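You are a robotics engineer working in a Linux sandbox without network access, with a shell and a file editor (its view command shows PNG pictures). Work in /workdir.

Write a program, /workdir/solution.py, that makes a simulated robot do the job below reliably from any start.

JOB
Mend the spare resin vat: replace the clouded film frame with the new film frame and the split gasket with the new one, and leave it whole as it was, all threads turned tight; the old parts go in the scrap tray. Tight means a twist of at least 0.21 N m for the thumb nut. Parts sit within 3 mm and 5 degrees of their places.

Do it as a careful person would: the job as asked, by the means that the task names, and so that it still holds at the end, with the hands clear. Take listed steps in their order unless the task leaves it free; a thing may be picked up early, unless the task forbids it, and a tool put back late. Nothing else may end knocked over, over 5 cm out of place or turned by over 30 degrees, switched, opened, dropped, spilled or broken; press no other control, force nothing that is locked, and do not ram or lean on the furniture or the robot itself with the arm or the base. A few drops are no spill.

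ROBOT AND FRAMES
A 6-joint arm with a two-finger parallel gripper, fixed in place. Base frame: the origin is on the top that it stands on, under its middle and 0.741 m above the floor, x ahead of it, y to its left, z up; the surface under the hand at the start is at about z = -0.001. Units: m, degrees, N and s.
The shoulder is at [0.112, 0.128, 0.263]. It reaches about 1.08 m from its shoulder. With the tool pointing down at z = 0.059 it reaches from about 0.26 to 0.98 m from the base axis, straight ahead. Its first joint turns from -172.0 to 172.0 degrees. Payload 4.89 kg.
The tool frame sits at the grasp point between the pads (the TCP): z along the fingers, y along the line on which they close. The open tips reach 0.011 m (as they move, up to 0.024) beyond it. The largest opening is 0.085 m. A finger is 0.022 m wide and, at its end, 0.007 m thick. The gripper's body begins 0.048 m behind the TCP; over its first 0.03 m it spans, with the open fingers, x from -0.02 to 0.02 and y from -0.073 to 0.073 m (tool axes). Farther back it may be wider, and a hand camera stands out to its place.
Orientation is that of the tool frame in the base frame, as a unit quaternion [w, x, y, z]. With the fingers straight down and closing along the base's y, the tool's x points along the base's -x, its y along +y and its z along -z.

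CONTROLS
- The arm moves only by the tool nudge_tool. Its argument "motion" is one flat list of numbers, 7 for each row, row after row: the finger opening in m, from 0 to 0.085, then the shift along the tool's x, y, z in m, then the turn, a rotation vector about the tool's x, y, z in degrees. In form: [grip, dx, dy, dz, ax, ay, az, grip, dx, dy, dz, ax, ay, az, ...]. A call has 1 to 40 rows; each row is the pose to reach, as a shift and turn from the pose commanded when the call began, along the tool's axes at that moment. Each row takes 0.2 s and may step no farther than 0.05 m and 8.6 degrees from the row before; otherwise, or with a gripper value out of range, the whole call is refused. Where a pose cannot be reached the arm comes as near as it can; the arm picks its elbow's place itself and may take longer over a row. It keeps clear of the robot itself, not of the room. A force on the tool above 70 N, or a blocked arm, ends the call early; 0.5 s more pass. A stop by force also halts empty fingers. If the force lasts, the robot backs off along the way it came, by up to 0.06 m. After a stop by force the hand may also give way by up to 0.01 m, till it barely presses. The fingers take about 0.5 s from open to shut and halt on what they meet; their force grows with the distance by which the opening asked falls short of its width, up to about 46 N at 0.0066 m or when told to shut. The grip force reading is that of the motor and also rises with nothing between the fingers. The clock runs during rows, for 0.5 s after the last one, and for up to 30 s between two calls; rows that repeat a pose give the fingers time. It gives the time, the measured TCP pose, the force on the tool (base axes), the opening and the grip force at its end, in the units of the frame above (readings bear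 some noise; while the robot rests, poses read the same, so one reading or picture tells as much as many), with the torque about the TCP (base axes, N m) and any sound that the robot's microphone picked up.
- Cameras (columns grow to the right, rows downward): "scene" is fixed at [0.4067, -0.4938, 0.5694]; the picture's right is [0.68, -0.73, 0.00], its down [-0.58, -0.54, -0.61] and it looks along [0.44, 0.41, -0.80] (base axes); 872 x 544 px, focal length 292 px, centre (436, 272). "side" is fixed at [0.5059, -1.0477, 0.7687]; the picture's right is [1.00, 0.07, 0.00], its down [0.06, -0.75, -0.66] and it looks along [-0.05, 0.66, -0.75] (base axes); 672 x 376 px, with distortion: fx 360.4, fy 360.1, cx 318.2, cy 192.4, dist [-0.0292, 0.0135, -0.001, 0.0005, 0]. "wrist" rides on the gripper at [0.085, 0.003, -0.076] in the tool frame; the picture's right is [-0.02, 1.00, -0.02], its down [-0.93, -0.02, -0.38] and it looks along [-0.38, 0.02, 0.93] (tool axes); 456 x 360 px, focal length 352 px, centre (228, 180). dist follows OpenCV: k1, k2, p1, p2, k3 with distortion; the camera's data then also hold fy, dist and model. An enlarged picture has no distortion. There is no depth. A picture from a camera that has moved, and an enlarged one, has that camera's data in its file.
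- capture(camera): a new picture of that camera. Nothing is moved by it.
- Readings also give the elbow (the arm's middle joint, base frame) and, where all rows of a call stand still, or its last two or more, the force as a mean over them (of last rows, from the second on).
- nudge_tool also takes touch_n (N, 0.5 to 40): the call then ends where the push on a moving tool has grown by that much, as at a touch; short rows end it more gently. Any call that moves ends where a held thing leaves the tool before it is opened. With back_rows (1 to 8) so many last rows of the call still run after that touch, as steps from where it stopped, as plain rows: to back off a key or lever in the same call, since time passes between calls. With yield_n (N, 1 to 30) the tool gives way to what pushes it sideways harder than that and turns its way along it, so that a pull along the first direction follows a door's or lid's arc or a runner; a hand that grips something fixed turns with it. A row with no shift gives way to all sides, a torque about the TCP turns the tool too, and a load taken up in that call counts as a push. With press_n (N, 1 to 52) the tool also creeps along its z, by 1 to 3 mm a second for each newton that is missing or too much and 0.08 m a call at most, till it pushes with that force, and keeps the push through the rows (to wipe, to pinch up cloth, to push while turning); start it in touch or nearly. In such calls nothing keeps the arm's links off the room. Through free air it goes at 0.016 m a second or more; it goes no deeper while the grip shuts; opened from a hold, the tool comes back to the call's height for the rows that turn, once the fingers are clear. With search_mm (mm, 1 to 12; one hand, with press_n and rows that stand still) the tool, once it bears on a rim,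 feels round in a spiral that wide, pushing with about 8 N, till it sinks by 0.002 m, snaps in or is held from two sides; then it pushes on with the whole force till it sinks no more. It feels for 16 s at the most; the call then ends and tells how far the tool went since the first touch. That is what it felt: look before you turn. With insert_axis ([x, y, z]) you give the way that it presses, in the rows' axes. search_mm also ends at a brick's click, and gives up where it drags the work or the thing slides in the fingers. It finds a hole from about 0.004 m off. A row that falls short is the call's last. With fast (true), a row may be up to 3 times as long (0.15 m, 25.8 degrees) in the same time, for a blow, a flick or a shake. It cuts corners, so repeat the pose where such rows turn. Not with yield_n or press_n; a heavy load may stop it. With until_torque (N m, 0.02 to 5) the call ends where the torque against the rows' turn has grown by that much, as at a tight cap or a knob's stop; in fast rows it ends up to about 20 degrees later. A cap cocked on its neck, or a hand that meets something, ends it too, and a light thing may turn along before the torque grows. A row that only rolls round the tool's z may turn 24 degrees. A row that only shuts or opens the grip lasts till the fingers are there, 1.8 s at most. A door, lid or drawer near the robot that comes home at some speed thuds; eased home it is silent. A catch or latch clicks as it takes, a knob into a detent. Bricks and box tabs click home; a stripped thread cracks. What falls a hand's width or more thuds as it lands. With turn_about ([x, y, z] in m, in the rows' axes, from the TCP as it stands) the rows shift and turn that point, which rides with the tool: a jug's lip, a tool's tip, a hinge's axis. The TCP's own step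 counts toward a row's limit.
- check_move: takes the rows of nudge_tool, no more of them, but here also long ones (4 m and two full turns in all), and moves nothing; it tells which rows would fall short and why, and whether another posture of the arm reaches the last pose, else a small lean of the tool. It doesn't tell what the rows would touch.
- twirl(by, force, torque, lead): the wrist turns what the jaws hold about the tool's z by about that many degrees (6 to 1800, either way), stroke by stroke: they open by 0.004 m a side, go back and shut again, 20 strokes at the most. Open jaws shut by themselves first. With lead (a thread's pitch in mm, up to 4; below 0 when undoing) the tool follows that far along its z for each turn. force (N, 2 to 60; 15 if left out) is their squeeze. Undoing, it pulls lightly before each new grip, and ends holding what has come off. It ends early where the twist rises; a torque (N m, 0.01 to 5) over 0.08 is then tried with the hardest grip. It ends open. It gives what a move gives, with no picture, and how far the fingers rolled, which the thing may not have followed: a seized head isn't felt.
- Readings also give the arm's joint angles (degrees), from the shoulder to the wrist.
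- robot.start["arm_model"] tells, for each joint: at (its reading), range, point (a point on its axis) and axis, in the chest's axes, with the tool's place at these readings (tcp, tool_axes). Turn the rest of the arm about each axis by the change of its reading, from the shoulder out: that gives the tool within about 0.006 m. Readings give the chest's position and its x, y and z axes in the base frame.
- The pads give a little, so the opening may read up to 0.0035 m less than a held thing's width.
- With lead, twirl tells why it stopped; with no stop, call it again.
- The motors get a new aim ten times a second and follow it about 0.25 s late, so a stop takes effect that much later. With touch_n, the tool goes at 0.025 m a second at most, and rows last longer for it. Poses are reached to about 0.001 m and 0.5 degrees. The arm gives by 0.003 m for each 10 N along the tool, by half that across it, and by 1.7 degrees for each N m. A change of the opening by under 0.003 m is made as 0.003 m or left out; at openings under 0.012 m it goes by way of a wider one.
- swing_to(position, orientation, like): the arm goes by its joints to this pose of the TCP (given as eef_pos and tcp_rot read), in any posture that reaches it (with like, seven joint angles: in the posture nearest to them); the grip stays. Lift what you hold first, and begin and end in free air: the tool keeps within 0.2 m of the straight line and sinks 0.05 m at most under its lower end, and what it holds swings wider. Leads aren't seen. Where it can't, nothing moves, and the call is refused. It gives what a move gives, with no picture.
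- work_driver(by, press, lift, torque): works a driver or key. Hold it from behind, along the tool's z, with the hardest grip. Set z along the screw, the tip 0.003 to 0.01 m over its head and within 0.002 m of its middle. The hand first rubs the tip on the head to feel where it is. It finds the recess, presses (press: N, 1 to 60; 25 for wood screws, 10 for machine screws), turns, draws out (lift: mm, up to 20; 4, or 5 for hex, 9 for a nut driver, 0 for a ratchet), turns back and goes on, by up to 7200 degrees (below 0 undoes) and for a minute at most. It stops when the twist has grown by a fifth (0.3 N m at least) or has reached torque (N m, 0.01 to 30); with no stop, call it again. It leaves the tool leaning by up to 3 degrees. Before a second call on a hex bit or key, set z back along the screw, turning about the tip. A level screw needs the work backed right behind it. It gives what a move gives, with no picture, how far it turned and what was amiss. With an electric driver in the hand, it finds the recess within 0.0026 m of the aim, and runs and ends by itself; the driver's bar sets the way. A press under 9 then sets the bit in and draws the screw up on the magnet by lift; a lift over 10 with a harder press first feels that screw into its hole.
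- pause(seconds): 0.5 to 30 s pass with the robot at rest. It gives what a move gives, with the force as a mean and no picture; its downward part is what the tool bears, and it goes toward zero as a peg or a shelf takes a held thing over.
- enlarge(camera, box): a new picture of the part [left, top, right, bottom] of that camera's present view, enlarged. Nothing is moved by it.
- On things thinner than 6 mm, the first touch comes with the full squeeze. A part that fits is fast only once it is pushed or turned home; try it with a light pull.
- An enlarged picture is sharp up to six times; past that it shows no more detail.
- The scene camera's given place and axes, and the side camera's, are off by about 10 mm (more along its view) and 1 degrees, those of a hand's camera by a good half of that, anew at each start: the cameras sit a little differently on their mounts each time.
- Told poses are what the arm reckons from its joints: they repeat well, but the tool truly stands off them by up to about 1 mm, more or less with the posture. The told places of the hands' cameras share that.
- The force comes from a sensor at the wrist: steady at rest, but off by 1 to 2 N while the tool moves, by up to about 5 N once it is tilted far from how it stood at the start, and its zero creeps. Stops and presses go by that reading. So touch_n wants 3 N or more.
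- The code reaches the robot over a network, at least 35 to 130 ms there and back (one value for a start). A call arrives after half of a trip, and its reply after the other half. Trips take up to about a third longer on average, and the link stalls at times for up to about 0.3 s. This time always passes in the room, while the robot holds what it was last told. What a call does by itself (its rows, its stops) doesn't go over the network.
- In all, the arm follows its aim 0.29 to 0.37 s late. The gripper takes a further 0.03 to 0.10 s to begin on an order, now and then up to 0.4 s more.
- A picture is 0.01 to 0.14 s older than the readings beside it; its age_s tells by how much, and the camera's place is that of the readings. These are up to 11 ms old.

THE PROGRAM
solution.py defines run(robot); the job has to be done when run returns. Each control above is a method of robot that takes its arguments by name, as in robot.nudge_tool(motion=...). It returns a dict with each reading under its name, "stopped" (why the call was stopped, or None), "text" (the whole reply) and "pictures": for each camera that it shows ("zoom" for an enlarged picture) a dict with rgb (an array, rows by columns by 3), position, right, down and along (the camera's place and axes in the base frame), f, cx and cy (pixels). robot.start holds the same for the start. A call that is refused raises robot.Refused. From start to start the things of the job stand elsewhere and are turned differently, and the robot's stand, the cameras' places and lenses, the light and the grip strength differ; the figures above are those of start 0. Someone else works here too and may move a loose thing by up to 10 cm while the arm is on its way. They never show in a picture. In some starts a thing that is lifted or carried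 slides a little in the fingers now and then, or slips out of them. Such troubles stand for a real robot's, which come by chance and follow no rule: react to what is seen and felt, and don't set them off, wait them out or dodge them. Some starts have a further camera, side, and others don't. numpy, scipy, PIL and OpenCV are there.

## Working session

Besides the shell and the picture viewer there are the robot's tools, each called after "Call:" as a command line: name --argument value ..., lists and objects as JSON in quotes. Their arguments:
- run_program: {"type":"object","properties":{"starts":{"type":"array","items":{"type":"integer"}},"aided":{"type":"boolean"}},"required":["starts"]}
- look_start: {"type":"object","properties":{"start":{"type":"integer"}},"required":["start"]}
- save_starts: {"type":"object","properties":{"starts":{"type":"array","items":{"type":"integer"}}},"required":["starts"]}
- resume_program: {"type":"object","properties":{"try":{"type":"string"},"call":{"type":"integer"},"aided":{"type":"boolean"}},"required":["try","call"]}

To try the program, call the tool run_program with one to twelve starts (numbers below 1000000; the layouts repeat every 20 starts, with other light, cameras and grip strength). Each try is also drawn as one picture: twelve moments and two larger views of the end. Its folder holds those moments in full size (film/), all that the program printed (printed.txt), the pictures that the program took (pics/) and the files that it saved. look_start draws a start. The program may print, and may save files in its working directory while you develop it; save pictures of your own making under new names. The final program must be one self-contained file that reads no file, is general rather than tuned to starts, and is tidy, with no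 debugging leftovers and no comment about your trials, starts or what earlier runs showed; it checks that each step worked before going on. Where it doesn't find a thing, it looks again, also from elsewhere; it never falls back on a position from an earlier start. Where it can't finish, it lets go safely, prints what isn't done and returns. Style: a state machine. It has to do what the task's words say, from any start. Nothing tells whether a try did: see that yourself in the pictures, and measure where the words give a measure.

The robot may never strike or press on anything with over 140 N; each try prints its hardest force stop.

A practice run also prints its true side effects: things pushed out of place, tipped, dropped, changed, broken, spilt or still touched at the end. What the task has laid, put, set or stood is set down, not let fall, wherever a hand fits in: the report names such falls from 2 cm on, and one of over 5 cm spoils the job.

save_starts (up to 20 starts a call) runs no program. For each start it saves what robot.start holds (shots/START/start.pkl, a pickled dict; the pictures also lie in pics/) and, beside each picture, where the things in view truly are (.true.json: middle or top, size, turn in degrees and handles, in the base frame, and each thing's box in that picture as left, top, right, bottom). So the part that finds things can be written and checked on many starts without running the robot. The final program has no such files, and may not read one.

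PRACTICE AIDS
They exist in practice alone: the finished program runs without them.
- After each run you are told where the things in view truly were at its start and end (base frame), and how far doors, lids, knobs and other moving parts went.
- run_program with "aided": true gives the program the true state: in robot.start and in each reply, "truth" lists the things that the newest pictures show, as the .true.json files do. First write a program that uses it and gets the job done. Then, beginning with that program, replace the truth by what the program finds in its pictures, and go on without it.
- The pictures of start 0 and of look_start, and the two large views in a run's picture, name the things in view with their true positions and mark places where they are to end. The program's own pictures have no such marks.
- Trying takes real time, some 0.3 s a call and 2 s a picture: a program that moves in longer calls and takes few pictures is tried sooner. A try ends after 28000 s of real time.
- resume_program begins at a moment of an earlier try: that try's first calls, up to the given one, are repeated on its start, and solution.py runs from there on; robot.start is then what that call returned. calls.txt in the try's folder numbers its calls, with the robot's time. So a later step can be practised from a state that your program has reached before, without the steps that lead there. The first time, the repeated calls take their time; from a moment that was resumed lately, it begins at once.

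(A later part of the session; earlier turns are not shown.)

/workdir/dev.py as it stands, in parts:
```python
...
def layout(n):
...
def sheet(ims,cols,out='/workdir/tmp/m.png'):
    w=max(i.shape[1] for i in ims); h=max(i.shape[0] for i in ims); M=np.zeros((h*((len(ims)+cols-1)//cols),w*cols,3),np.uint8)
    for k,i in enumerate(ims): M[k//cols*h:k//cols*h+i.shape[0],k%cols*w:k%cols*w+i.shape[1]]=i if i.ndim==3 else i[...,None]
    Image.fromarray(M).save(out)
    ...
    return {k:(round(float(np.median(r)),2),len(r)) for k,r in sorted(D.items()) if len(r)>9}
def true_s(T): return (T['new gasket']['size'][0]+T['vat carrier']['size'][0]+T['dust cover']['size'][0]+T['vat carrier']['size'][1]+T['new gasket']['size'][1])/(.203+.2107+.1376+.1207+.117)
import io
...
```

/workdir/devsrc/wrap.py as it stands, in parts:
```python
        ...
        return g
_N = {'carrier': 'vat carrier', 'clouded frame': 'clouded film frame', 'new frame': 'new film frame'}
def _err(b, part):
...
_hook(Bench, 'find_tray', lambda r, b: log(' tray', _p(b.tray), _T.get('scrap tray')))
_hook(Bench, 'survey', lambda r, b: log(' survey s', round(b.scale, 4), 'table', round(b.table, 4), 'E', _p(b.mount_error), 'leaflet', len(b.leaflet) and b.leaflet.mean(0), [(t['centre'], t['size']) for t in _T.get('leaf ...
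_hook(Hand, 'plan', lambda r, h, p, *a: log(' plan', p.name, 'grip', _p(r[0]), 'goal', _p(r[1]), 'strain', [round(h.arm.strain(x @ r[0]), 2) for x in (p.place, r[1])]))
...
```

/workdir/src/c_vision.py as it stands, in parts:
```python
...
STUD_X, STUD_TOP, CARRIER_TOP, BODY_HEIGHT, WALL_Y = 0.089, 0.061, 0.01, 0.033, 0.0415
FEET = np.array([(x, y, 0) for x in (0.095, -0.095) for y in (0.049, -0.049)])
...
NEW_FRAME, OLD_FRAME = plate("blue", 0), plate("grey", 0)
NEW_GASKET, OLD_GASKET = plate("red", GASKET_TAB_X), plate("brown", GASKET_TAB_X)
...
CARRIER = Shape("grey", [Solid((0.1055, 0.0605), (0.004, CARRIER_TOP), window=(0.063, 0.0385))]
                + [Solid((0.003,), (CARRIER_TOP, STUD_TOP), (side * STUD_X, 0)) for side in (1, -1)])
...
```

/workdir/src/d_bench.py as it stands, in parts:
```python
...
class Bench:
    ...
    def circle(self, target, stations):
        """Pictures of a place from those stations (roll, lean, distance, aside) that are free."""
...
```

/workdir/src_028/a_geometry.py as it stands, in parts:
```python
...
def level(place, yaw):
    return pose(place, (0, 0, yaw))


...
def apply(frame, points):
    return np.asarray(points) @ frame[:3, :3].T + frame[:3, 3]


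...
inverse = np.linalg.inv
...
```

```bash
cd /workdir && cp -r src src_029; W=230 ./lg 029_start36 385 450 | grep -v "   fit\|   spot" | head -90
```

```text
[385 473s] . n 4 [0.0092, 0.3642, 0.1134] j6 23.4 F [-1.4, 0.0, -0.9] T [-0.01, -0.18, -0.01] w 0.016 
[385 473s] STATE free the new parts
[385 473s] STATE fit the new frame
[387 476s] . n 12 [0.116, 0.7305, 0.1998] j6 106.7 F [-0.7, -0.5, -0.1] T [0.06, -0.07, 0.01] w 0.0851 
[388 476s] spot grey [(0.6, '(109.9,731.0,-1.9 y60.0 t0.0)')]
[388 476s] fit grey 1 (110.6,730.6,-1.9 y59.0 t0.0) scale [1.0678 1.0678] sup 0.92
[388 476s] fit grey 1 (110.6,730.6,-1.9 y59.0 t0.0) scale [1.0678 1.0678] sup 0.92
[388 476s] found carrier (110.6,730.6,-1.9 y59.0 t0.0) ERR [ 0.6 -0.4 -0.3] yaw -0.0 truetilt 0
[390 480s] . n 8 [0.3335, 0.8907, 0.1693] j6 102.5 F [-0.7, -0.1, -0.6] T [-0.01, -0.03, 0.01] w 0.0851 
[391 480s] spot blue [(0.94, '(262.4,954.8,-1.9 y48.0 t0.0)')]
[391 480s] fit blue 1 (261.9,953.7,-1.9 y46.8 t0.0) scale [1.0678 1.0678] sup 0.91
[391 480s] fit blue 1 (261.9,953.7,-1.9 y46.8 t0.0) scale [1.0678 1.0678] sup 0.91
[391 480s] found new frame (261.9,953.7,-1.9 y46.8 t0.0) ERR [-0.1 0.7 -0.7] yaw -0.2 truetilt 0
[393 480s] plan new frame grip (-5.1,-59.8,32.1 y180.0 t12.0) goal (110.6,730.6,8.8 y59.0 t0.0) strain [np.float64(0.22), 0.0]
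[395 484s] . n 14 [0.3039, 0.9082, 0.1162] j6 20.8 F [-1.3, -1.3, -0.9] T [0.18, -0.18, 0.0] w 0.0184 
[396 485s] . n 2 [0.304, 0.9086, 0.0611] j6 20.9 F [-1.4, -1.2, -0.9] T [0.16, -0.18, 0.03] w 0.0184 
[397 487s] . n 8 {'touch_n': 6} [0.3037, 0.9086, 0.0302] j6 20.9 F [-1.1, -0.9, -1.4] T [0.12, -0.16, 0.02] w 0.0184 
[398 488s] . n 1 [0.3037, 0.9086, 0.0302] j6 20.9 F [-1.08, -0.86, -1.18] T [0.11, -0.15, 0.02] w 0.0 
[398 488s] SETBACK put_on the fingers did not get the new frame
[398 488s] RECOVER
[399 490s] . n 1 [0.3038, 0.9086, 0.0302] j6 20.9 F [-1.08, -0.86, -1.19] T [0.1, -0.16, 0.01] w 0.0108 
[400 491s] . n 4 [0.3037, 0.9084, 0.1141] j6 20.9 F [-1.4, -0.9, -1.2] T [0.14, -0.21, -0.01] w 0.0108 
[400 491s] STATE fit the new frame
[402 494s] . n 11 [0.1146, 0.7305, 0.2002] j6 105.9 F [-0.6, -0.2, -0.2] T [0.03, -0.07, 0.02] w 0.0847 
[403 494s] spot grey [(0.6, '(110.6,730.6,-1.9 y60.0 t0.0)')]
[403 494s] fit grey 1 (110.4,730.7,-1.9 y59.0 t0.0) scale [1.0678 1.0678] sup 0.94
[403 494s] fit grey 1 (110.4,730.7,-1.9 y59.0 t0.0) scale [1.0678 1.0678] sup 0.94
[403 494s] found carrier (110.4,730.7,-1.9 y59.0 t0.0) ERR [ 0.4 -0.3 -0.3] yaw -0.0 truetilt 0
[405 497s] . n 8 [0.3315, 0.8909, 0.1687] j6 102.1 F [-0.5, -0.6, -1.1] T [0.07, 0.02, 0.0] w 0.0847 
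[406 497s] spot blue []
[406 497s] fit blue 1 (261.7,946.9,-1.9 y56.0 t0.0) scale [1.0678 1.0678] sup 0.05
[408 501s] . n 14 [0.189, 0.8821, 0.3138] j6 27.3 F [-1.3, -1.0, -1.4] T [0.15, -0.19, -0.01] w 0.0847 
[411 505s] . n 12 [0.3189, 0.8325, 0.3138] j6 -75.7 F [-1.3, 0.6, -0.9] T [-0.07, -0.14, 0.01] w 0.0847 
[412 505s] spot blue [(0.92, '(309.9,989.7,-1.9 y48.0 t0.0)'), (0.3, '(189.9,861.7,-1.9 y48.0 t0.0)')]
[412 505s] spot blue [(0.75, '(305.9,981.7,14.1 y48.0 t0.0)'), (0.27, '(189.9,857.7,14.1 y48.0 t0.0)')]
[412 505s] spot blue [(0.49, '(301.9,973.7,31.1 y44.0 t0.0)'), (0.22, '(193.9,849.7,31.1 y48.0 t0.0)')]
[412 505s] spot blue [(0.31, '(309.9,957.7,48.1 y40.0 t0.0)'), (0.17, '(201.9,837.7,48.1 y56.0 t0.0)')]
[412 505s] fit blue 2 (269.3,947.8,-1.1 y47.2 t1.5) scale [1.0678 1.0678] sup 0.28
[412 505s] fit blue 2 (308.4,990.2,-1.1 y47.4 t0.7) scale [1.0678 1.0678] sup 0.94
[412 505s] fit blue 2 (308.4,990.1,-1.0 y47.4 t0.7) scale [1.0678 1.0678] sup 0.94
[412 505s] fit blue 2 (308.4,990.1,-1.0 y47.4 t0.7) scale [1.0678 1.0678] sup 0.94
[412 505s] fit blue 2 (310.4,969.6,28.1 y49.5 t7.6) scale [1.0678 1.0678] sup 0.29
[414 509s] . n 14 [0.2466, 0.9204, 0.1687] j6 -156.5 F [-2.0, -1.8, -1.8] T [0.29, -0.27, 0.02] w 0.0847 
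[417 514s] . n 22 [0.2639, 0.8981, 0.1862] j6 -0.1 F [-1.0, -0.8, -1.2] T [0.13, -0.14, 0.01] w 0.0847 
[418 516s] . n 3 [0.268, 0.9057, 0.19] j6 22.0 F [-1.4, -0.6, -1.7] T [0.11, -0.21, 0.0] w 0.0847 
[419 516s] spot blue [(0.93, '(308.4,990.1,-1.9 y48.0 t0.0)')]
[419 516s] spot blue [(0.74, '(304.4,982.1,14.1 y48.0 t0.0)')]
[419 516s] spot blue [(0.51, '(300.4,978.1,31.1 y44.0 t0.0)')]
[419 516s] spot blue [(0.29, '(292.4,974.1,48.1 y52.0 t0.0)')]
[419 516s] fit blue 2 (308.9,990.2,-2.3 y47.3 t0.6) scale [1.0678 1.0678] sup 0.85
[419 516s] fit blue 2 (308.9,990.2,-2.3 y47.3 t0.6) scale [1.0678 1.0678] sup 0.85
[419 516s] fit blue 2 (308.9,990.2,-2.3 y47.3 t0.6) scale [1.0678 1.0678] sup 0.85
[419 516s] fit blue 2 (308.9,990.1,-2.3 y47.3 t0.6) scale [1.0678 1.0678] sup 0.85
[419 516s] found new frame (308.9,990.2,-1.9 y47.3 t0.0) ERR [-0.1 1.2 -0.7] yaw 0.3 truetilt 0
[421 516s] plan new frame grip (-10.0,-59.8,32.7 y0.0 t24.0) goal (110.4,730.7,8.8 y-121.0 t0.0) strain [np.float64(1.27), 0.0]
[423 522s] . n 22 [0.3278, 0.9099, 0.1247] j6 -138.7 F [-1.6, -0.7, -1.4] T [0.12, -0.25, 0.02] w 0.0188 
[424 523s] . n 3 [0.3456, 0.9421, 0.1163] j6 -161.8 F [-1.6, -1.8, -2.3] T [0.3, -0.24, 0.04] w 0.0188 
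[425 524s] . n 2 [0.3457, 0.9423, 0.0613] j6 -161.7 F [-1.8, -2.1, -1.6] T [0.33, -0.25, 0.04] w 0.0188 
[426 527s] . n 8 {'touch_n': 6} [0.3448, 0.9426, 0.0375] j6 -161.5 F [-2.1, -0.7, 0.6] T [0.12, -0.21, -0.02] w 0.0188 stopped in row 8: the force on the tool passed its limit at 70 N (the stops so far: 1, the hardest at 70 N
[427 528s] . n 2 {'touch_n': 6} [0.3453, 0.9416, 0.0349] j6 -161.6 F [-2.0, -1.2, -0.4] T [0.28, -0.18, 0.03] w 0.0188 stopped in row 2: the force on the tool passed its limit at 70 N (the stops so far: 2, the hardest at 70 N
[428 529s] . n 2 {'touch_n': 6} [0.345, 0.9424, 0.0365] j6 -161.5 F [-2.1, -0.7, -1.1] T [0.26, -0.24, 0.02] w 0.0188 TOUCH r2
[428 529s] SETBACK put_on the fingers met something on their way to the new frame
[428 529s] RECOVER
[429 530s] . n 1 [0.3451, 0.9415, 0.0367] j6 -161.6 F [-2.22, -1.17, -1.29] T [0.31, -0.28, 0.04] w 0.0296 stops so far: 2, the hardest at 70 N
[430 532s] . n 4 [0.3452, 0.9411, 0.1128] j6 -161.6 F [-1.7, -1.3, -2.1] T [0.25, -0.24, 0.0] w 0.0296 stops so far: 2, the hardest at 70 N
[430 532s] STATE fit the new frame
[432 535s] . n 11 [0.1071, 0.7288, 0.1993] j6 -73.2 F [-1.0, -0.1, -1.0] T [0.01, -0.13, 0.01] w 0.0851 stops so far: 2, the hardest at 70 N
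[433 535s] spot grey [(0.76, '(110.4,730.7,-1.9 y58.0 t0.0)')]
[433 535s] fit grey 1 (109.4,731.8,-1.9 y58.9 t0.0) scale [1.0678 1.0678] sup 0.78
[433 535s] fit grey 1 (109.4,731.8,-1.9 y58.9 t0.0) scale [1.0678 1.0678] sup 0.78
[433 535s] found carrier (109.4,731.8,-1.9 y58.9 t0.0) ERR [-0.6 0.8 -0.3] yaw -0.1 truetilt 0
[435 539s] . n 12 [0.2472, 0.9201, 0.1681] j6 -157.0 F [-1.8, -1.7, -2.8] T [0.3, -0.29, 0.02] w 0.0851 stops so far: 2, the hardest at 70 N
[436 539s] spot blue [(0.92, '(308.9,990.2,-1.9 y48.0 t0.0)')]
[436 539s] fit blue 1 (308.5,990.2,-1.9 y47.3 t0.0) scale [1.0678 1.0678] sup 0.94
[436 539s] fit blue 1 (308.5,990.2,-1.9 y47.3 t0.0) scale [1.0678 1.0678] sup 0.94
[436 539s] found new frame (308.5,990.2,-1.9 y47.3 t0.0) ERR [-0.5 1.2 -0.7] yaw 0.3 truetilt 0
[438 539s] plan new frame grip (-10.0,-59.8,32.7 y0.0 t24.0) goal (109.4,731.8,8.8 y-121.1 t0.0) strain [np.float64(1.26), 0.0]
[440 541s] . n 3 [0.345, 0.9422, 0.1165] j6 -161.7 F [-2.5, -1.4, -1.9] T [0.23, -0.35, -0.04] w 0.0181 stops so far: 2, the hardest at 70 N
[441 542s] . n 2 [0.3456, 0.9422, 0.0605] j6 -161.7 F [-1.9, -1.6, -2.3] T [0.28, -0.27, 0.0] w 0.0181 stops so far: 2, the hardest at 70 N
[442 544s] . n 8 {'touch_n': 6} [0.3454, 0.9418, 0.0304] j6 -161.7 F [-1.8, -0.9, -1.8] T [0.17, -0.26, 0.0] w 0.0181 stops so far: 2, the hardest at 70 N
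[443 545s] . n 1 [0.3454, 0.9418, 0.0305] j6 -161.7 F [-1.67, -1.05, -1.42] T [0.13, -0.3, 0.0] w 0.0051 stops so far: 2, the hardest at 70 N
[444 550s] . n 22 {'touch_n': 7} [0.3451, 0.9417, 0.1158] j6 -161.7 F [-1.4, -1.0, -3.8] T [0.17, -0.26, -0.04] w 0.0051 stops so far: 2, the hardest at 70 N
[446 556s] . n 22 [0.073, 0.7796, 0.116] j6 10.0 F [-0.9, 0.8, -0.4] T [-0.04, -0.09, 0.04] w 0.0051 stops so far: 2, the hardest at 70 N
[447 557s] . n 1 [0.0633, 0.7703, 0.1155] j6 17.1 F [-0.5, 1.1, -0.4] T [-0.08, -0.04, 0.04] w 0.0051 stops so far: 2, the hardest at 70 N
[448 562s] . n 21 {'touch_n': 4} [0.0635, 0.7708, 0.0443] j6 17.1 F [-0.7, 0.5, 1.0] T [-0.1, -0.01, 0.04] w 0.0051 TOUCH r21
[449 563s] . n 3 {'touch_n': 4} [0.0636, 0.7709, 0.0443] j6 17.0 F [-0.7, 0.0, 2.2] T [-0.01, -0.11, 0.06] w 0.0051 TOUCH r3
[449 563s] lowered new frame 2.8
[450 564s] . n 1 [0.0636, 0.7709, 0.0443] j6 17.0 F [-1.03, 0.23, 0.64] T [-0.01, -0.16, 0.04] w 0.016 stops so far: 2, the hardest at 70 N
```

View /workdir/runs/029_start11/film.png

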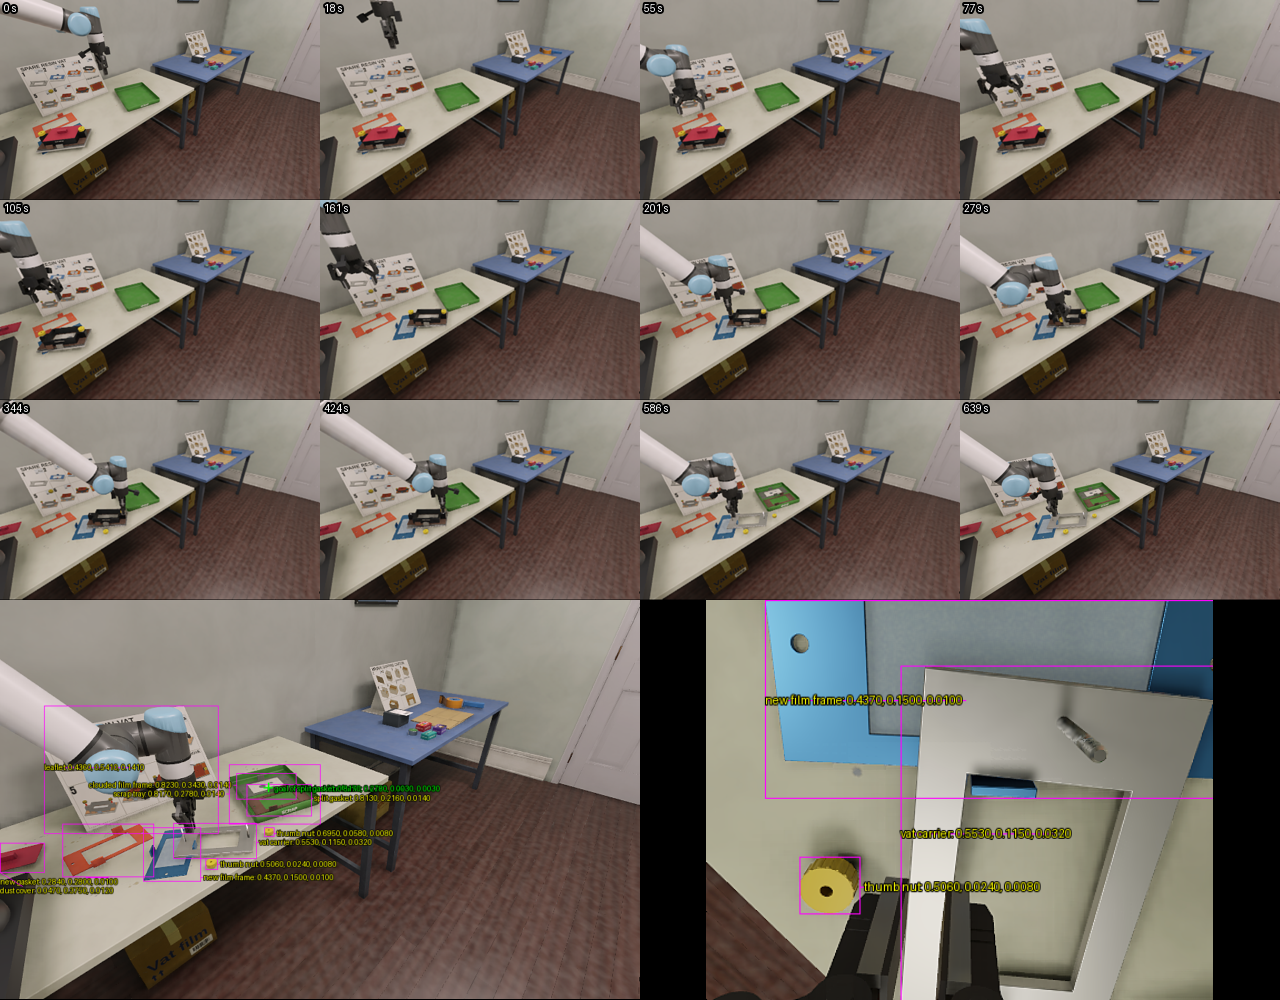

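```bash
cd /workdir && W=200 ./lg 029_start11 60 125 | grep -v "   fit\|   spot" | head -70; W=200 ./lg 029_start11 405 436 | grep -v "   fit\|   spot" | head -40
```

```text
[62 55s] . n 22 [0.3149, 0.1403, 0.1646] j6 -50.5 F [-0.8, -1.4, -0.7] T [0.15, -0.14, 0.01] w 0.0853 
[63 56s] . n 3 [0.3136, 0.1479, 0.1624] j6 -65.9 F [-1.5, 0.2, -1.1] T [-0.08, -0.22, 0.1] w 0.0853 
[66 58s] . n 4 [0.3169, 0.0831, 0.1802] j6 -104.9 F [-0.5, -0.7, -0.8] T [0.1, -0.06, 0.0] w 0.0853 
[67 58s] fit red 20 (324.8,80.8,53.1 y152.4 t2.9) scale [1.0287 1.0287] sup 1.0
[67 58s] spot blue [(0.41, '(313.3,130.5,8.8 y8.0 t0.0)'), (0.24, '(473.3,174.5,8.8 y20.0 t0.0)')]
[67 58s] fit blue 20 (312.1,129.5,-1.0 y10.2 t0.0) scale [1.0287 1.0287] sup 0.9
[67 58s] spot red [(0.89, '(289.3,274.5,8.8 y8.0 t0.0)'), (0.29, '(453.3,298.5,8.8 y8.0 t0.0)')]
[67 58s] fit red 20 (286.6,277.3,-0.7 y9.3 t0.0) scale [1.0287 1.0287] sup 0.94
[67 58s] spot green [(0.95, '(809.3,278.5,-0.7 y176.0 t0.0)')]
[67 58s] survey s 1.0287 table -0.0007 E (2.0,-2.9,2.2 y-0.0 t0.6) leaflet [0.3983 0.505 0.1488] [([0.43, 0.535, 0.141], [0.45, 0.206, 0.284])] [([0.21, 0.121, 0.022], [-0.001, 0.021])] 
 carrier (325.3,78.5,8.9 y152.4 t2.9) ERR [1. 0.1 1.2] yaw 0.4 truetilt 3 
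 dust cover (324.8,80.8,53.1 y152.4 t2.9) ERR [-0.3 0.4 -0.6] yaw 0.4 truetilt 3 
 new frame (312.1,129.5,-0.7 y-169.8 t0.0) ERR [0.1 0.5 0.1] yaw 0.2 truetilt 0 
 new gasket (286.6,277.3,-0.7 y-170.7 t0.0) ERR [-0.4 1.3 0.1] yaw 0.3 truetilt 0
[67 58s] STATE take the cover off
[68 58s] short row 3, 4 (row 3: the arm would meet the robot's body; short by 0.096 m and 11.0 degrees; no clear posture reaches the last pose from here; it does with the tool
[69 58s] short row 4, 5 (row 4: the arm would meet the robot's body; short by 0.096 m and 11.0 degrees; no clear posture reaches the last pose from here; it does with the tool
[70 58s] short row 4, 5 (row 4: the arm would meet the robot's body; short by 0.098 m and 12.0 degrees; no clear posture reaches the last pose from here; it does with the tool
[71 58s] short row 5, 6, 7 (row 5: the arm would meet the robot's body; short by 0.066 m and 8.0 degrees; no clear posture reaches the last pose from here; it does with the to
[72 58s] short row 3, 4 (row 3: the arm would meet the robot's body; short by 0.021 m and 2.0 degrees; no clear posture reaches the last pose from here; it does with the tool 
[73 58s] short row 3, 4 (row 3: the arm would meet the robot's body; short by 0.021 m and 2.0 degrees; no clear posture reaches the last pose from here; it does with the tool 
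[74 58s] short row 4, 5 (row 4: the arm would meet the robot's body; short by 0.024 m and 3.0 degrees; no clear posture reaches the last pose from here; it does with the tool 
[75 58s] short row 5, 6 (row 5: the arm would meet the robot's body; short by 0.098 m and 11.0 degrees; no clear posture reaches the last pose from here; it does with the tool
[77 66s] . n 18 [0.1199, 0.4264, 0.3192] j6 -158.5 F [-0.3, -0.8, -0.2] T [0.13, -0.04, 0.0] w 0.0853 
[80 72s] . n 22 [0.2808, 0.2844, 0.2855] j6 -29.5 F [-1.0, -0.1, -1.4] T [0.01, -0.14, 0.0] w 0.0853 
[81 77s] . n 22 [0.3275, 0.1115, 0.2529] j6 97.7 F [-1.2, -0.1, -0.2] T [0.02, -0.16, 0.0] w 0.0853 
[82 78s] . n 2 [0.3261, 0.0961, 0.2495] j6 109.4 F [0.7, -0.2, -0.2] T [0.06, 0.1, 0.0] w 0.0853 
[83 78s] spot red [(0.99, '(324.8,80.8,53.1 y152.0 t0.0)')]
[83 78s] fit red 1 (324.9,80.8,53.1 y152.4 t2.9) scale [1.0287 1.0287] sup 1.0
[83 78s] fit red 1 (324.9,80.8,53.1 y152.4 t2.9) scale [1.0287 1.0287] sup 1.0
[83 78s] found dust cover (324.9,80.8,53.1 y152.4 t2.9) ERR [-0.2 0.5 -0.6] yaw 0.4 truetilt 3
[85 78s] plan dust cover grip (0.0,0.0,37.4 y0.0 t0.0) goal (45.3,373.5,-0.7 y172.4 t0.0) strain [np.float64(0.33), 0.0]
[87 82s] . n 13 [0.3239, 0.0825, 0.1185] j6 18.8 F [0.0, 0.4, 0.5] T [-0.05, -0.01, 0.0] w 0.0276 
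[88 83s] . n 1 [0.3245, 0.0844, 0.1186] j6 19.3 F [-0.7, -0.2, -0.1] T [0.03, -0.13, 0.0] w 0.0276 
[89 86s] . n 8 {'touch_n': 6} [0.3243, 0.0832, 0.0906] j6 19.0 F [0.0, 0.0, 0.8] T [0.0, -0.02, 0.01] w 0.0276 
[90 87s] . n 1 [0.3243, 0.0829, 0.0907] j6 18.9 F [-0.8, -0.99, 0.31] T [0.0, -0.03, -0.02] w 0.0136 
[91 89s] . n 8 {'touch_n': 7} [0.324, 0.0841, 0.1189] j6 19.0 F [-1.2, -0.4, -1.4] T [0.07, -0.18, 0.0] w 0.0136 
[93 93s] . n 17 [0.0461, 0.374, 0.1192] j6 79.1 F [0.0, -0.4, -1.0] T [0.07, 0.0, 0.0] w 0.0136 
[94 98s] . n 22 {'touch_n': 4} [0.0464, 0.3745, 0.0359] j6 79.1 F [0.0, -0.7, 0.7] T [0.16, 0.05, 0.0] w 0.0136 TOUCH r22
[94 98s] lowered dust cover -0.8
[95 100s] . n 1 [0.0464, 0.3745, 0.0359] j6 78.6 F [-0.44, -0.67, 0.56] T [0.08, -0.08, 0.0] w 0.0248 
[96 101s] . n 4 [0.0466, 0.3742, 0.1112] j6 78.6 F [-0.5, -0.2, -0.5] T [0.04, -0.07, -0.01] w 0.0248 
[96 101s] STATE stand the vat free
[98 105s] . n 15 [0.325, 0.0955, 0.247] j6 108.6 F [-0.4, -0.7, -0.1] T [0.11, -0.06, -0.01] w 0.0853 
[99 105s] spot black [(0.52, '(325.1,91.4,25.3 y152.0 t0.0)')]
[99 105s] fit black 1 (324.5,79.5,25.3 y152.5 t2.9) scale [1.0287 1.0287] sup 0.68
[99 105s] fit black 1 (320.9,89.4,25.3 y152.7 t2.9) scale [1.0287 1.0287] sup 0.43
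[99 105s] fit black 1 (317.7,83.2,25.6 y152.6 t2.9) scale [1.0287 1.0287] sup 0.6
[99 105s] fit black 1 (324.8,96.8,25.0 y152.6 t2.9) scale [1.0287 1.0287] sup 0.33
[99 105s] fit black 1 (320.9,89.3,25.1 y152.7 t2.9) scale [1.0287 1.0287] sup 0.43
[99 105s] fit black 1 (317.7,83.1,25.4 y152.5 t2.9) scale [1.0287 1.0287] sup 0.62
[99 105s] fit black 1 (324.8,96.7,24.8 y152.5 t2.9) scale [1.0287 1.0287] sup 0.32
[99 105s] fit black 1 (327.6,85.9,25.5 y152.7 t2.9) scale [1.0287 1.0287] sup 0.43
[99 105s] fit black 1 (324.5,79.6,25.8 y152.5 t2.9) scale [1.0287 1.0287] sup 0.63
[99 105s] fit black 1 (331.3,93.3,25.3 y152.6 t2.9) scale [1.0287 1.0287] sup 0.31
[99 105s] found vat body (324.5,79.5,25.3 y152.5 t2.9) ERR [ 0.3 0.4 -0.7] yaw -0.5 truetilt 3
[101 105s] plan vat body grip (46.3,-42.7,32.7 y0.0 t0.0) goal (560.3,118.5,15.8 y152.4 t0.0) strain [0.0, 0.0]
[103 109s] . n 13 [0.3025, 0.1403, 0.1117] j6 31.9 F [-0.8, -0.7, 0.5] T [0.12, -0.13, 0.03] w 0.0217 
[104 110s] . n 1 [0.3021, 0.141, 0.0853] j6 31.8 F [-0.7, -1.1, 0.2] T [0.17, -0.1, 0.01] w 0.0217 
[105 112s] . n 8 {'touch_n': 6} [0.3031, 0.1404, 0.055] j6 31.7 F [-0.7, 0.2, -0.3] T [-0.02, -0.11, 0.02] w 0.0217 
[106 113s] . n 1 [0.3027, 0.1399, 0.0555] j6 31.5 F [-1.04, -1.25, 1.69] T [-0.12, -0.06, -0.07] w 0.0087 
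[107 116s] . n 8 [0.3107, 0.1263, 0.0814] j6 16.1 F [-0.8, 2.0, -8.4] T [-0.05, -0.4, 0.13] w 0.0087 
[108 121s] . n 22 [0.4555, 0.1501, 0.08] j6 24.9 F [-4.7, -2.0, -8.4] T [-0.13, 0.04, -0.66] w 0.0093 
[109 124s] . n 13 [0.543, 0.1648, 0.0796] j6 27.3 F [-5.6, -0.5, -8.2] T [-0.2, 0.0, -0.68] w 0.0093 
[110 126s] . n 7 [0.5419, 0.1764, 0.0648] j6 33.5 F [-4.7, -3.6, 39.0] T [-0.14, 0.36, -0.29] w 0.0099 
[111 129s] . n 1 [0.5423, 0.174, 0.0684] j6 34.2 F [-0.59, -1.08, -0.35] T [0.13, 0.02, 0.0] w 0.0205 
[112 130s] . n 3 [0.5388, 0.1768, 0.1054] j6 33.0 F [-0.8, -1.2, -0.7] T [0.18, -0.12, -0.01] w 0.0205 
[114 133s] . n 12 [0.5602, 0.1337, 0.2326] j6 117.4 F [-0.2, -0.4, -0.6] T [0.07, -0.02, -0.01] w 0.0853 
[115 133s] spot black [(0.51, '(552.3,126.5,15.8 y152.0 t0.0)')]
[115 133s] fit black 1 (557.1,119.3,15.8 y153.1 t0.0) scale [1.0287 1.0287] sup 0.25
[405 543s] . n 1 [0.5837, 0.165, 0.0748] j6 -149.0 F [-0.7, -0.9, -0.2] T [0.14, -0.11, 0.0] w 0.0183 
[406 545s] . n 8 {'touch_n': 6} [0.5819, 0.1663, 0.0447] j6 -148.9 F [0.8, -0.2, 0.7] T [0.03, 0.11, 0.01] w 0.0183 
[407 546s] . n 1 [0.5819, 0.1663, 0.0447] j6 -148.5 F [0.3, -0.49, 1.16] T [0.01, -0.05, 0.04] w 0.0047 
[408 551s] . n 17 {'touch_n': 7} [0.5857, 0.1638, 0.1121] j6 -149.2 F [-0.5, -1.3, -1.9] T [0.24, -0.11, -0.02] w 0.0047 
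[410 556s] . n 21 [0.8179, 0.284, 0.1126] j6 16.1 F [-0.8, -1.2, -1.2] T [0.11, -0.13, 0.02] w 0.0047 
[411 561s] . n 22 {'touch_n': 4} [0.818, 0.2849, 0.0317] j6 16.1 F [0.0, -1.7, 2.1] T [0.23, 0.3, 0.02] w 0.0047 TOUCH r22
[411 561s] lowered clouded frame -0.8
[412 562s] . n 1 [0.8179, 0.2849, 0.0317] j6 16.6 F [-0.59, -0.87, 0.11] T [0.09, -0.1, 0.0] w 0.0161 
[413 564s] . n 4 [0.8181, 0.2851, 0.1118] j6 16.6 F [-0.7, -1.2, -0.4] T [0.18, -0.11, -0.01] w 0.0161 
[413 564s] STATE free the new parts
[415 566s] . n 9 [0.5499, 0.1014, 0.2015] j6 -64.7 F [-0.8, -0.4, -0.6] T [0.08, -0.1, 0.01] w 0.0853 
[416 566s] spot grey [(0.59, '(550.0,115.4,4.4 y150.0 t0.0)')]
[416 566s] fit grey 1 (552.9,116.2,4.4 y151.4 t3.5) scale [1.0287 1.0287] sup 0.74
[416 566s] fit grey 1 (552.9,116.2,4.4 y151.4 t3.5) scale [1.0287 1.0287] sup 0.74
[416 566s] found carrier (552.9,116.2,4.4 y151.4 t3.5) ERR [ 1.6 -0.9 3.7] yaw 0.4 truetilt 1
[418 566s] plan carrier grip (46.3,50.9,28.6 y0.0 t0.0) goal (550.3,303.5,-0.7 y150.8 t0.0) strain [0.0, 0.0]
[420 570s] . n 12 [0.4893, 0.0925, 0.1133] j6 22.1 F [-0.5, -1.1, 0.2] T [0.16, -0.08, 0.01] w 0.036 
[421 572s] . n 2 [0.4911, 0.0917, 0.0652] j6 21.9 F [-0.5, -0.7, 0.4] T [0.11, -0.07, 0.0] w 0.036 
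[422 574s] . n 8 {'touch_n': 6} [0.4896, 0.0927, 0.036] j6 22.0 F [-0.1, -2.1, 0.5] T [0.28, -0.07, -0.01] w 0.036 
[423 575s] . n 1 [0.4896, 0.0926, 0.0359] j6 22.0 F [-0.19, -1.15, 0.38] T [0.14, -0.05, 0.01] w 0.0 
[423 575s] SETBACK free_vat the fingers did not get the carrier
[423 575s] RECOVER
[424 576s] . n 1 [0.4896, 0.0926, 0.0362] j6 22.0 F [-0.22, -1.52, 0.96] T [0.14, -0.07, 0.0] w 0.0109 
[425 578s] . n 4 [0.4897, 0.0927, 0.1115] j6 22.0 F [0.1, -1.6, -0.7] T [0.24, 0.02, -0.03] w 0.0109 
[425 578s] STATE free the new parts
[427 581s] . n 13 [0.5514, 0.1006, 0.2028] j6 -65.1 F [-0.7, -1.3, -0.4] T [0.19, -0.11, -0.01] w 0.0853 
[428 581s] spot grey [(0.59, '(550.9,116.2,4.4 y150.0 t0.0)')]
[428 581s] fit grey 1 (552.8,116.0,4.4 y151.4 t3.5) scale [1.0287 1.0287] sup 0.72
[428 581s] fit grey 1 (552.8,116.0,4.4 y151.4 t3.5) scale [1.0287 1.0287] sup 0.73
[428 581s] found carrier (552.8,116.0,4.4 y151.4 t3.5) ERR [ 1.4 -0.1 3.7] yaw 0.4 truetilt 1
[430 581s] plan carrier grip (46.3,50.9,28.6 y0.0 t0.0) goal (550.3,303.5,-0.7 y151.4 t0.0) strain [0.0, 0.0]
[432 586s] . n 13 [0.4891, 0.0929, 0.1128] j6 22.1 F [0.9, -1.4, 0.1] T [0.21, 0.12, 0.0] w 0.036 
[433 587s] . n 2 [0.4905, 0.0917, 0.0657] j6 21.8 F [-0.1, -1.4, -0.1] T [0.21, -0.02, -0.01] w 0.036 
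[434 589s] . n 8 {'touch_n': 6} [0.4893, 0.0922, 0.0356] j6 21.9 F [-0.1, -1.6, -0.2] T [0.23, -0.02, 0.01] w 0.036 
[435 590s] . n 1 [0.4892, 0.0922, 0.0357] j6 21.9 F [-0.45, -0.7, 0.74] T [0.07, 0.0, 0.0] w 0.0 
[435 590s] SETBACK free_vat the fingers did not get the carrier
[435 590s] RECOVER
[436 591s] . n 1 [0.4893, 0.0919, 0.036] j6 21.9 F [-0.41, -1.27, 1.46] T [0.16, -0.03, 0.0] w 0.0109 
```

```bash
cd /workdir && W=200 ./lg 029_start11 115 420 "found|STATE|SETB" | head -50; ls runs/029_start11/pics | sed -n 40,90p | tr '\n' ' '; sed -n 20,34p dev.py; sed -n 50,100p dev.py
```

```text
[129 151s] found vat body (555.5,115.6,20.8 y150.6 t3.5) ERR [ 0.4 1. -1.2] yaw -0.4 truetilt 4
[146 172s] found new frame (438.6,148.2,-0.7 y-114.3 t0.0) ERR [-0.4 0.2 0.1] yaw -0.3 truetilt 0
[146 172s] STATE take the first nut off
[152 178s] found vat body (555.6,115.7,20.8 y150.7 t3.5) ERR [ 0.5 1.1 -1.2] yaw -0.3 truetilt 4
[155 180s] found thumb nut (476.4,159.1,60.4 y150.6 t3.5) ERR [-0.2 -0.2 -2.4] yaw -62.4 truetilt 3
[217 287s] STATE take the second nut off
[223 293s] found vat body (553.7,116.7,20.8 y150.7 t3.5) ERR [-0.5 1.1 -1.2] yaw -0.3 truetilt 4
[226 294s] found thumb nut (635.3,69.8,49.1 y150.6 t3.5) ERR [-0.3 -0.5 -1.7] yaw 0.6 truetilt 3
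[312 445s] STATE take the body off
[340 464s] found vat body (552.8,116.8,20.8 y150.8 t3.5) ERR [ 0.7 0.2 -1.2] yaw -0.2 truetilt 4
[365 492s] STATE scrap the split gasket
[378 506s] found split gasket (552.3,117.0,17.8 y151.1 t3.5) ERR [-0.1 0.6 -1.5] yaw 0.1 truetilt 4
[391 529s] STATE scrap the clouded frame
[400 538s] found clouded frame (552.5,117.1,14.7 y151.1 t3.5) ERR [ 0.1 0.7 -1.5] yaw 0.1 truetilt 4
[413 564s] STATE free the new parts
[416 566s] found carrier (552.9,116.2,4.4 y151.4 t3.5) ERR [ 1.6 -0.9 3.7] yaw 0.4 truetilt 1
054_wrist.png 058_wrist.json 058_wrist.png 061_wrist.json 061_wrist.png 065_wrist.json 065_wrist.png 068_wrist.json 068_wrist.png 073_wrist.json 073_wrist.png 076_wrist.json 076_wrist.png 088_wrist.json 088_wrist.png 096_wrist.json 096_wrist.png 116_wrist.json 116_wrist.png 135_wrist.json 135_wrist.png 138_wrist.json 138_wrist.png 143_wrist.json 143_wrist.png 146_wrist.json 146_wrist.png 151_wrist.json 151_wrist.png 154_wrist.json 154_wrist.png 157_wrist.json 157_wrist.png 162_wrist.json 162_wrist.png 165_wrist.json 165_wrist.png 170_wrist.json 170_wrist.png 173_wrist.json 173_wrist.png 176_wrist.json 176_wrist.png 180_wrist.json 180_wrist.png 253_wrist.json 253_wrist.png 256_wrist.json 256_wrist.png 260_wrist.json 260_wrist.png         for p in v.project(apply(fr,s*pts)):
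            q=(p+.5)*k-.5; cv2.circle(im,tuple(int(round(x)) for x in q),1,(0,255,0),-1); allp.append(q)
    if crop and allp:
        a=np.maximum(np.min(allp,0)-20,0).astype(int); b=(np.max(allp,0)+20).astype(int); im=im[a[1]:b[1],a[0]:b[0]]
    return im
def sheet(ims,cols,out='/workdir/tmp/m.png'):
    w=max(i.shape[1] for i in ims); h=max(i.shape[0] for i in ims); M=np.zeros((h*((len(ims)+cols-1)//cols),w*cols,3),np.uint8)
    for k,i in enumerate(ims): M[k//cols*h:k//cols*h+i.shape[0],k%cols*w:k%cols*w+i.shape[1]]=i if i.ndim==3 else i[...,None]
    Image.fromarray(M).save(out)
def hide_fingers(v):
    # nominal mount, for offline use
    M=np.eye(4); M[:3]=np.array([[-0.02,1,-0.02],[-0.93,-0.02,-0.38],[-0.38,0.02,0.93],[0.085,0.003,-0.076]]).T
    tool=v.frame@inverse(M)
    for sd in(1,-1): v.hide(apply(tool,list(itertools.product((-.03,.022),(sd*.033,sd*.09),(-.03,.018)))))
    return v
def state(f):
    CL={c.__name__:c for c in (Job,Arm,Bench,Hand,Part,Shape,Solid,View)}
    class U(pickle.Unpickler):
        def persistent_load(s,k): return FakeRobot() if k=='robot' else CL.get(k) or globals()[k]
    return U(open(f,'rb')).load()
def states(run): return sorted(glob.glob(f'/workdir/runs/{run}/state_*.pkl'),key=lambda f:int(f.split('_')[-1][:-4]))
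def wrists(run,E=None):
    vs=[hide_fingers(load(f)) for f in sorted(glob.glob(f'/workdir/runs/{run}/pics/*wrist.png'),key=lambda f:int(os.path.basename(f).split('_')[0]))[1:]]
    if E is not None:
        for v in vs: v.frame=v.frame@E
    return vs
def case(f):
    c=pickle.load(open(f,'rb')); vs=[]
    for rgb,valid,frame,lens in c['views']:
        v=View.__new__(View); v.rgb=rgb.astype(np.float32); v.valid=valid.astype(np.float32); v.frame=frame; v.lens=lens; v.raw=np.clip(v.rgb*200,0,255).astype(np.uint8); vs.append(v)
    R=FakeRobot(); R.start=pickle.load(open('/workdir/shots/10/start.pkl','rb')); b=Bench(R,Arm(R)); b.scale=c['scale']; b.table=c['table']
    for p,pl in zip(b.parts,c['places']): p.place=pl
    b.stack=[b.parts[i] for i in c['stack']]
    return b,b.parts[c['i']],vs,c
def cases(pat): return sorted(glob.glob(f'/workdir/runs/{pat}/case_*.pkl'),key=lambda f:(f.split('/')[-2],int(f.split('_')[-1][:-4])))
def cerr(b,part,place,t):
    if place is None or t is None: return None
    return np.append((apply(place,(0,0,b.scale*part.shape.height/2))-t['centre'])*1000,0 if part.shape.round else wrap(yaw_of(place)-t['yaw'],180)).round(1)
def plan_view(b,extra=(),k=4):
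    im=cv2.resize(np.uint8((b.open_table>0)*200+30),None,fx=k,fy=k,interpolation=0); im=np.dstack([im]*3)
    P=lambda p:np.round(((np.array(p)-b.map[0,0])[...,:2]/MAP_CELL+.5)*k).astype(np.int32)
    C=dict(red=(255,60,0),blue=(0,80,255),black=(0,0,0),grey=(120,120,120),yellow=(200,160,0),brown=(120,80,0))
    for sh,pl,c in [(p.shape,p.place,C[p.shape.colour]) for p in b.parts]+[(s,p,(0,170,0)) for s,p in extra]:
        for q in P(apply(pl,b.scale*sh.points)): cv2.circle(im,tuple(q.tolist()),1,c,-1)
    for r in (.36,.9,1.0): cv2.circle(im,tuple(P(SHOULDER).tolist()),int(r/MAP_CELL*k),(0,200,200))
    return im[::-1][20*k:-20*k,20*k:-20*k].copy()
```

```bash
cd /workdir && cat > tmp/ms.py <<'E'
import sys
from PIL import Image
run,cols,*ns=sys.argv[1:]; cols=int(cols)
ims=[Image.open(f'runs/{run}/pics/{n}.png' if '_' in n else f'runs/{run}/pics/{n}_wrist.png').convert('RGB') for n in ns]
w=max(i.width for i in ims);h=max(i.height for i in ims)
M=Image.new('RGB',(w*cols,h*((len(ims)+cols-1)//cols)))
for k,i in enumerate(ims): M.paste(i,(k%cols*w,k//cols*h))
M.save('tmp/m.png')
E
python3 tmp/ms.py 029_start11 3 116 135 143 146 151 176 && echo ok
```

```text
ok
```

View /workdir/tmp/m.png

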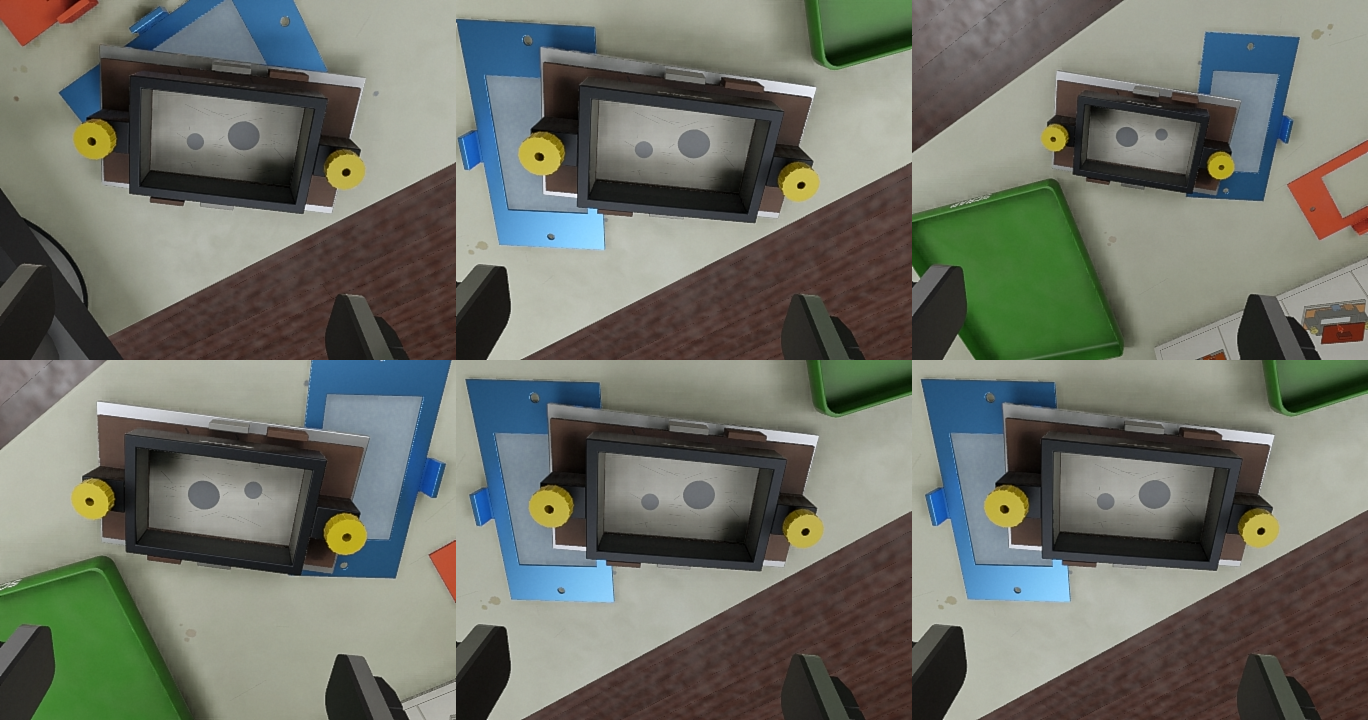

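```bash
cd /workdir && sed -n 1,16p dev.py; ls runs | tr '\n' ' '; for r in 019 020 021 022; do for d in runs/${r}_*; do echo $d; tail -n 3 $d/calls.txt | cut -c1-160; done; done
```

```text
import json,glob,os,sys,pickle,time
exec(''.join(open(f).read() for f in sorted(glob.glob('/workdir/src/*.py'))))
from PIL import Image
np.set_printoptions(suppress=True,precision=4,linewidth=200)
def load(f):
    p=json.load(open(f[:-4]+'.json')); p['rgb']=np.array(Image.open(f).convert('RGB')); v=View(p); v.file=f; v.raw=p['rgb']; return v
def layout(n):
    T={}
    for d in glob.glob('/workdir/shots/*'):
        if int(d.split('/')[-1])%20!=n%20: continue
        for f in glob.glob(d+'/pics/*.true.json'):
            for t in json.load(open(f))['things']:
                if 'centre' in t or t['name'] not in T: T[t['name']]=t
                if t['name']=='thumb nut': T.setdefault('nuts',set()).add(tuple(t['centre']))
    return T
def draw(v,items,k=3,crop=True):
003_start10 004_start10 005_start10 006_start10 007_start10 008_start10 009_start0 009_start1 009_start11 009_start12 009_start15 009_start7 010_start0 010_start1 010_start12 010_start3 010_start4 010_start7 011_start0 012_start0 012_start1 012_start12 012_start20 012_start21 012_start3 012_start4 013_start10 014_start10 015_start10 016_start10 017_start10 017_start14 018_start15 018_start3 019_start1 019_start4 020_start4 021_start1 022_start1 022_start4 023_start11 023_start15 023_start2 023_start36 023_start7 023_start9 024_start10 024_start13 024_start27 024_start8 025_start10 025_start3 026_start10 026_start11 026_start13 026_start3 027_start10 027_start11 027_start13 027_start17 027_start2 027_start3 027_start6 027_start9 028_start14 028_start15 028_start18 028_start19 028_start36 028_start5 028_start7 028_start8 029_start10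 029_start11 029_start13 029_start15 029_start17 029_start19 029_start2 029_start3 029_start36 029_start6 029_start9 runs/019_start1
63 67.8 s capture
64 67.9 s capture
65 68.0 s enlarge
runs/019_start4
63 61.2 s capture
64 61.3 s capture
65 61.4 s enlarge
runs/020_start4
59 61.6 s capture
60 61.7 s capture
61 61.8 s enlarge
runs/021_start1
53 61.6 s capture
54 61.8 s capture
55 61.8 s enlarge
runs/022_start1
35 178.2 s capture
36 179.3 s nudge_tool
37 180.5 s nudge_tool
runs/022_start4
35 176.9 s capture
36 177.9 s nudge_tool
37 179.0 s nudge_tool
```

```bash
cd /workdir && cat > tmp/ov.py <<'E'
from dev import *
ims=[]
for n in (0,1,4,12,7,11,15,2,3,5,8,9):
    T=layout(n); s=true_s(T)
    c=T['vat carrier']; C=level(c['centre'],c['yaw'])
    im=np.full((420,460,3),255,np.uint8); k=1000
    P=lambda p:tuple(np.round((apply(inverse(C),p)[:2]*(1,-1))*k+(230,210)).astype(int).tolist())
    print(n,'s',round(s,3),'carrier',c['centre'],c['yaw'],'tilt',c['tilt'],c['foot_top_z'])
    for nm,sh,col in(('vat carrier',CARRIER,(0,0,0)),('new film frame',NEW_FRAME,(0,80,255)),('new gasket',NEW_GASKET,(255,60,0))):
        t=T[nm]; F=level(t['centre'],t['yaw'])
        for q in apply(F,s*sh.points): cv2.circle(im,P(q),1,col,-1)
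        if sh is not CARRIER:
            for x in(1,-1): cv2.circle(im,P(apply(F,(s*x*STUD_X,0,0))),4,col,1)
            f=apply(inverse(F)@C,s*FEET)[:,:2]/s*1000
            print('    ',nm,t['centre'],t['yaw'],'tilt',t['tilt'],t['foot_top_z'],[tuple(x.round(1).tolist()) for x in f if abs(x[0])<112 and abs(x[1])<66])
    for q in apply(C,s*FEET): cv2.circle(im,P(q),6,(0,0,0),1)
    cv2.putText(im,str(n),(5,25),0,.9,(0,0,0),2); ims.append(im)
sheet(ims[:6],3)
E
./py tmp/ov.py
```

```text
0 s 0.965 carrier [0.406, -0.241, 0.029] 2.0 tilt 1 [-0.001, 0.06]
     new film frame [0.244, -0.274, 0.011] -25.0 tilt 1 [-0.001, 0.023] [(75.4, 15.2)]
     new gasket [0.307, -0.137, 0.016] -25.0 tilt 4 [-0.002, 0.034] [(31.7, -53.8)]
1 s 0.986 carrier [0.358, -0.32, 0.028] -46.0 tilt 0 [-0.002, 0.059]
     new film frame [0.225, -0.281, 0.008] -34.0 tilt 0 [-0.002, 0.018] [(30.8, 14.5)]
     new gasket [0.309, -0.157, 0.01] -34.0 tilt 1 [-0.002, 0.023] [(50.9, -41.6)]
4 s 0.995 carrier [0.189, -0.613, 0.02] -34.0 tilt 0 [-0.01, 0.05]
     new film frame [0.065, -0.463, 0.002] -66.0 tilt 1 [-0.01, 0.014] [(81.9, 43.7)]
     new gasket [0.202, -0.402, 0.001] -66.0 tilt 0 [-0.01, 0.011] []
12 s 1.014 carrier [0.183, 0.399, 0.035] 60.0 tilt 5 [0.0, 0.071]
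     new film frame [0.129, 0.284, 0.015] 64.0 tilt 2 [0.0, 0.03] [(33.9, 57.4), (27.1, -40.4)]
     new gasket [-0.006, 0.352, 0.011] 60.0 tilt 0 [0.0, 0.021] []
7 s 0.975 carrier [0.343, -0.841, 0.034] 43.0 tilt 4 [-0.003, 0.07]
     new film frame [0.292, -0.821, 0.009] 89.0 tilt 1 [-0.002, 0.02] [(-50.3, 49.7)]
     new gasket [0.112, -0.826, 0.008] 90.0 tilt 0 [-0.002, 0.018] []
11 s 1.034 carrier [0.323, 0.08, 0.039] -28.0 tilt 3 [0.001, 0.078]
     new film frame [0.312, 0.129, 0.01] 10.0 tilt 0 [-0.001, 0.021] [(-42.4, 48.6), (-102.8, -28.6)]
     new gasket [0.287, 0.277, 0.01] 9.0 tilt 0 [-0.001, 0.021] []
15 s 1.072 carrier [0.359, -0.758, 0.037] 94.0 tilt 4 [-0.004, 0.078]
     new film frame [0.3, -0.806, 0.008] 99.0 tilt 0 [-0.003, 0.019] [(-54.8, -4.3)]
     new gasket [0.152, -0.83, 0.008] 99.0 tilt 0 [-0.003, 0.019] []
2 s 0.992 carrier [0.287, 0.6, 0.025] -99.0 tilt 1 [-0.006, 0.057]
     new film frame [0.339, 0.765, 0.004] -111.0 tilt 0 [-0.006, 0.015] [(70.9, 38.8), (91.3, -57.0)]
     new gasket [0.479, 0.71, 0.004] -111.0 tilt 0 [-0.006, 0.015] []
3 s 1.024 carrier [0.518, 0.028, 0.03] 10.0 tilt 0 [-0.002, 0.062]
     new film frame [0.372, 0.051, 0.009] 3.0 tilt 0 [-0.002, 0.019] [(40.9, 7.2)]
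     new gasket [0.363, 0.201, 0.009] 3.0 tilt 0 [-0.002, 0.019] []
5 s 0.977 carrier [0.501, -0.125, 0.024] -9.0 tilt 1 [-0.007, 0.055]
     new film frame [0.344, -0.032, 0.004] -7.0 tilt 0 [-0.007, 0.014] [(77.8, -22.6)]
     new gasket [0.363, 0.117, 0.004] -7.0 tilt 0 [-0.007, 0.014] []
8 s 0.975 carrier [0.283, -0.506, 0.022] -48.0 tilt 1 [-0.009, 0.053]
     new film frame [0.216, -0.326, 0.001] -44.0 tilt 0 [-0.009, 0.011] [(86.4, -29.6)]
     new gasket [0.32, -0.218, 0.001] -44.0 tilt 0 [-0.009, 0.011] []
9 s 0.975 carrier [0.768, 0.007, 0.023] 154.0 tilt 0 [-0.008, 0.053]
     new film frame [0.884, -0.065, 0.003] 162.0 tilt 0 [-0.008, 0.013] [(48.8, 28.3)]
     new gasket [0.856, -0.204, 0.003] 172.0 tilt 0 [-0.008, 0.013] []
```

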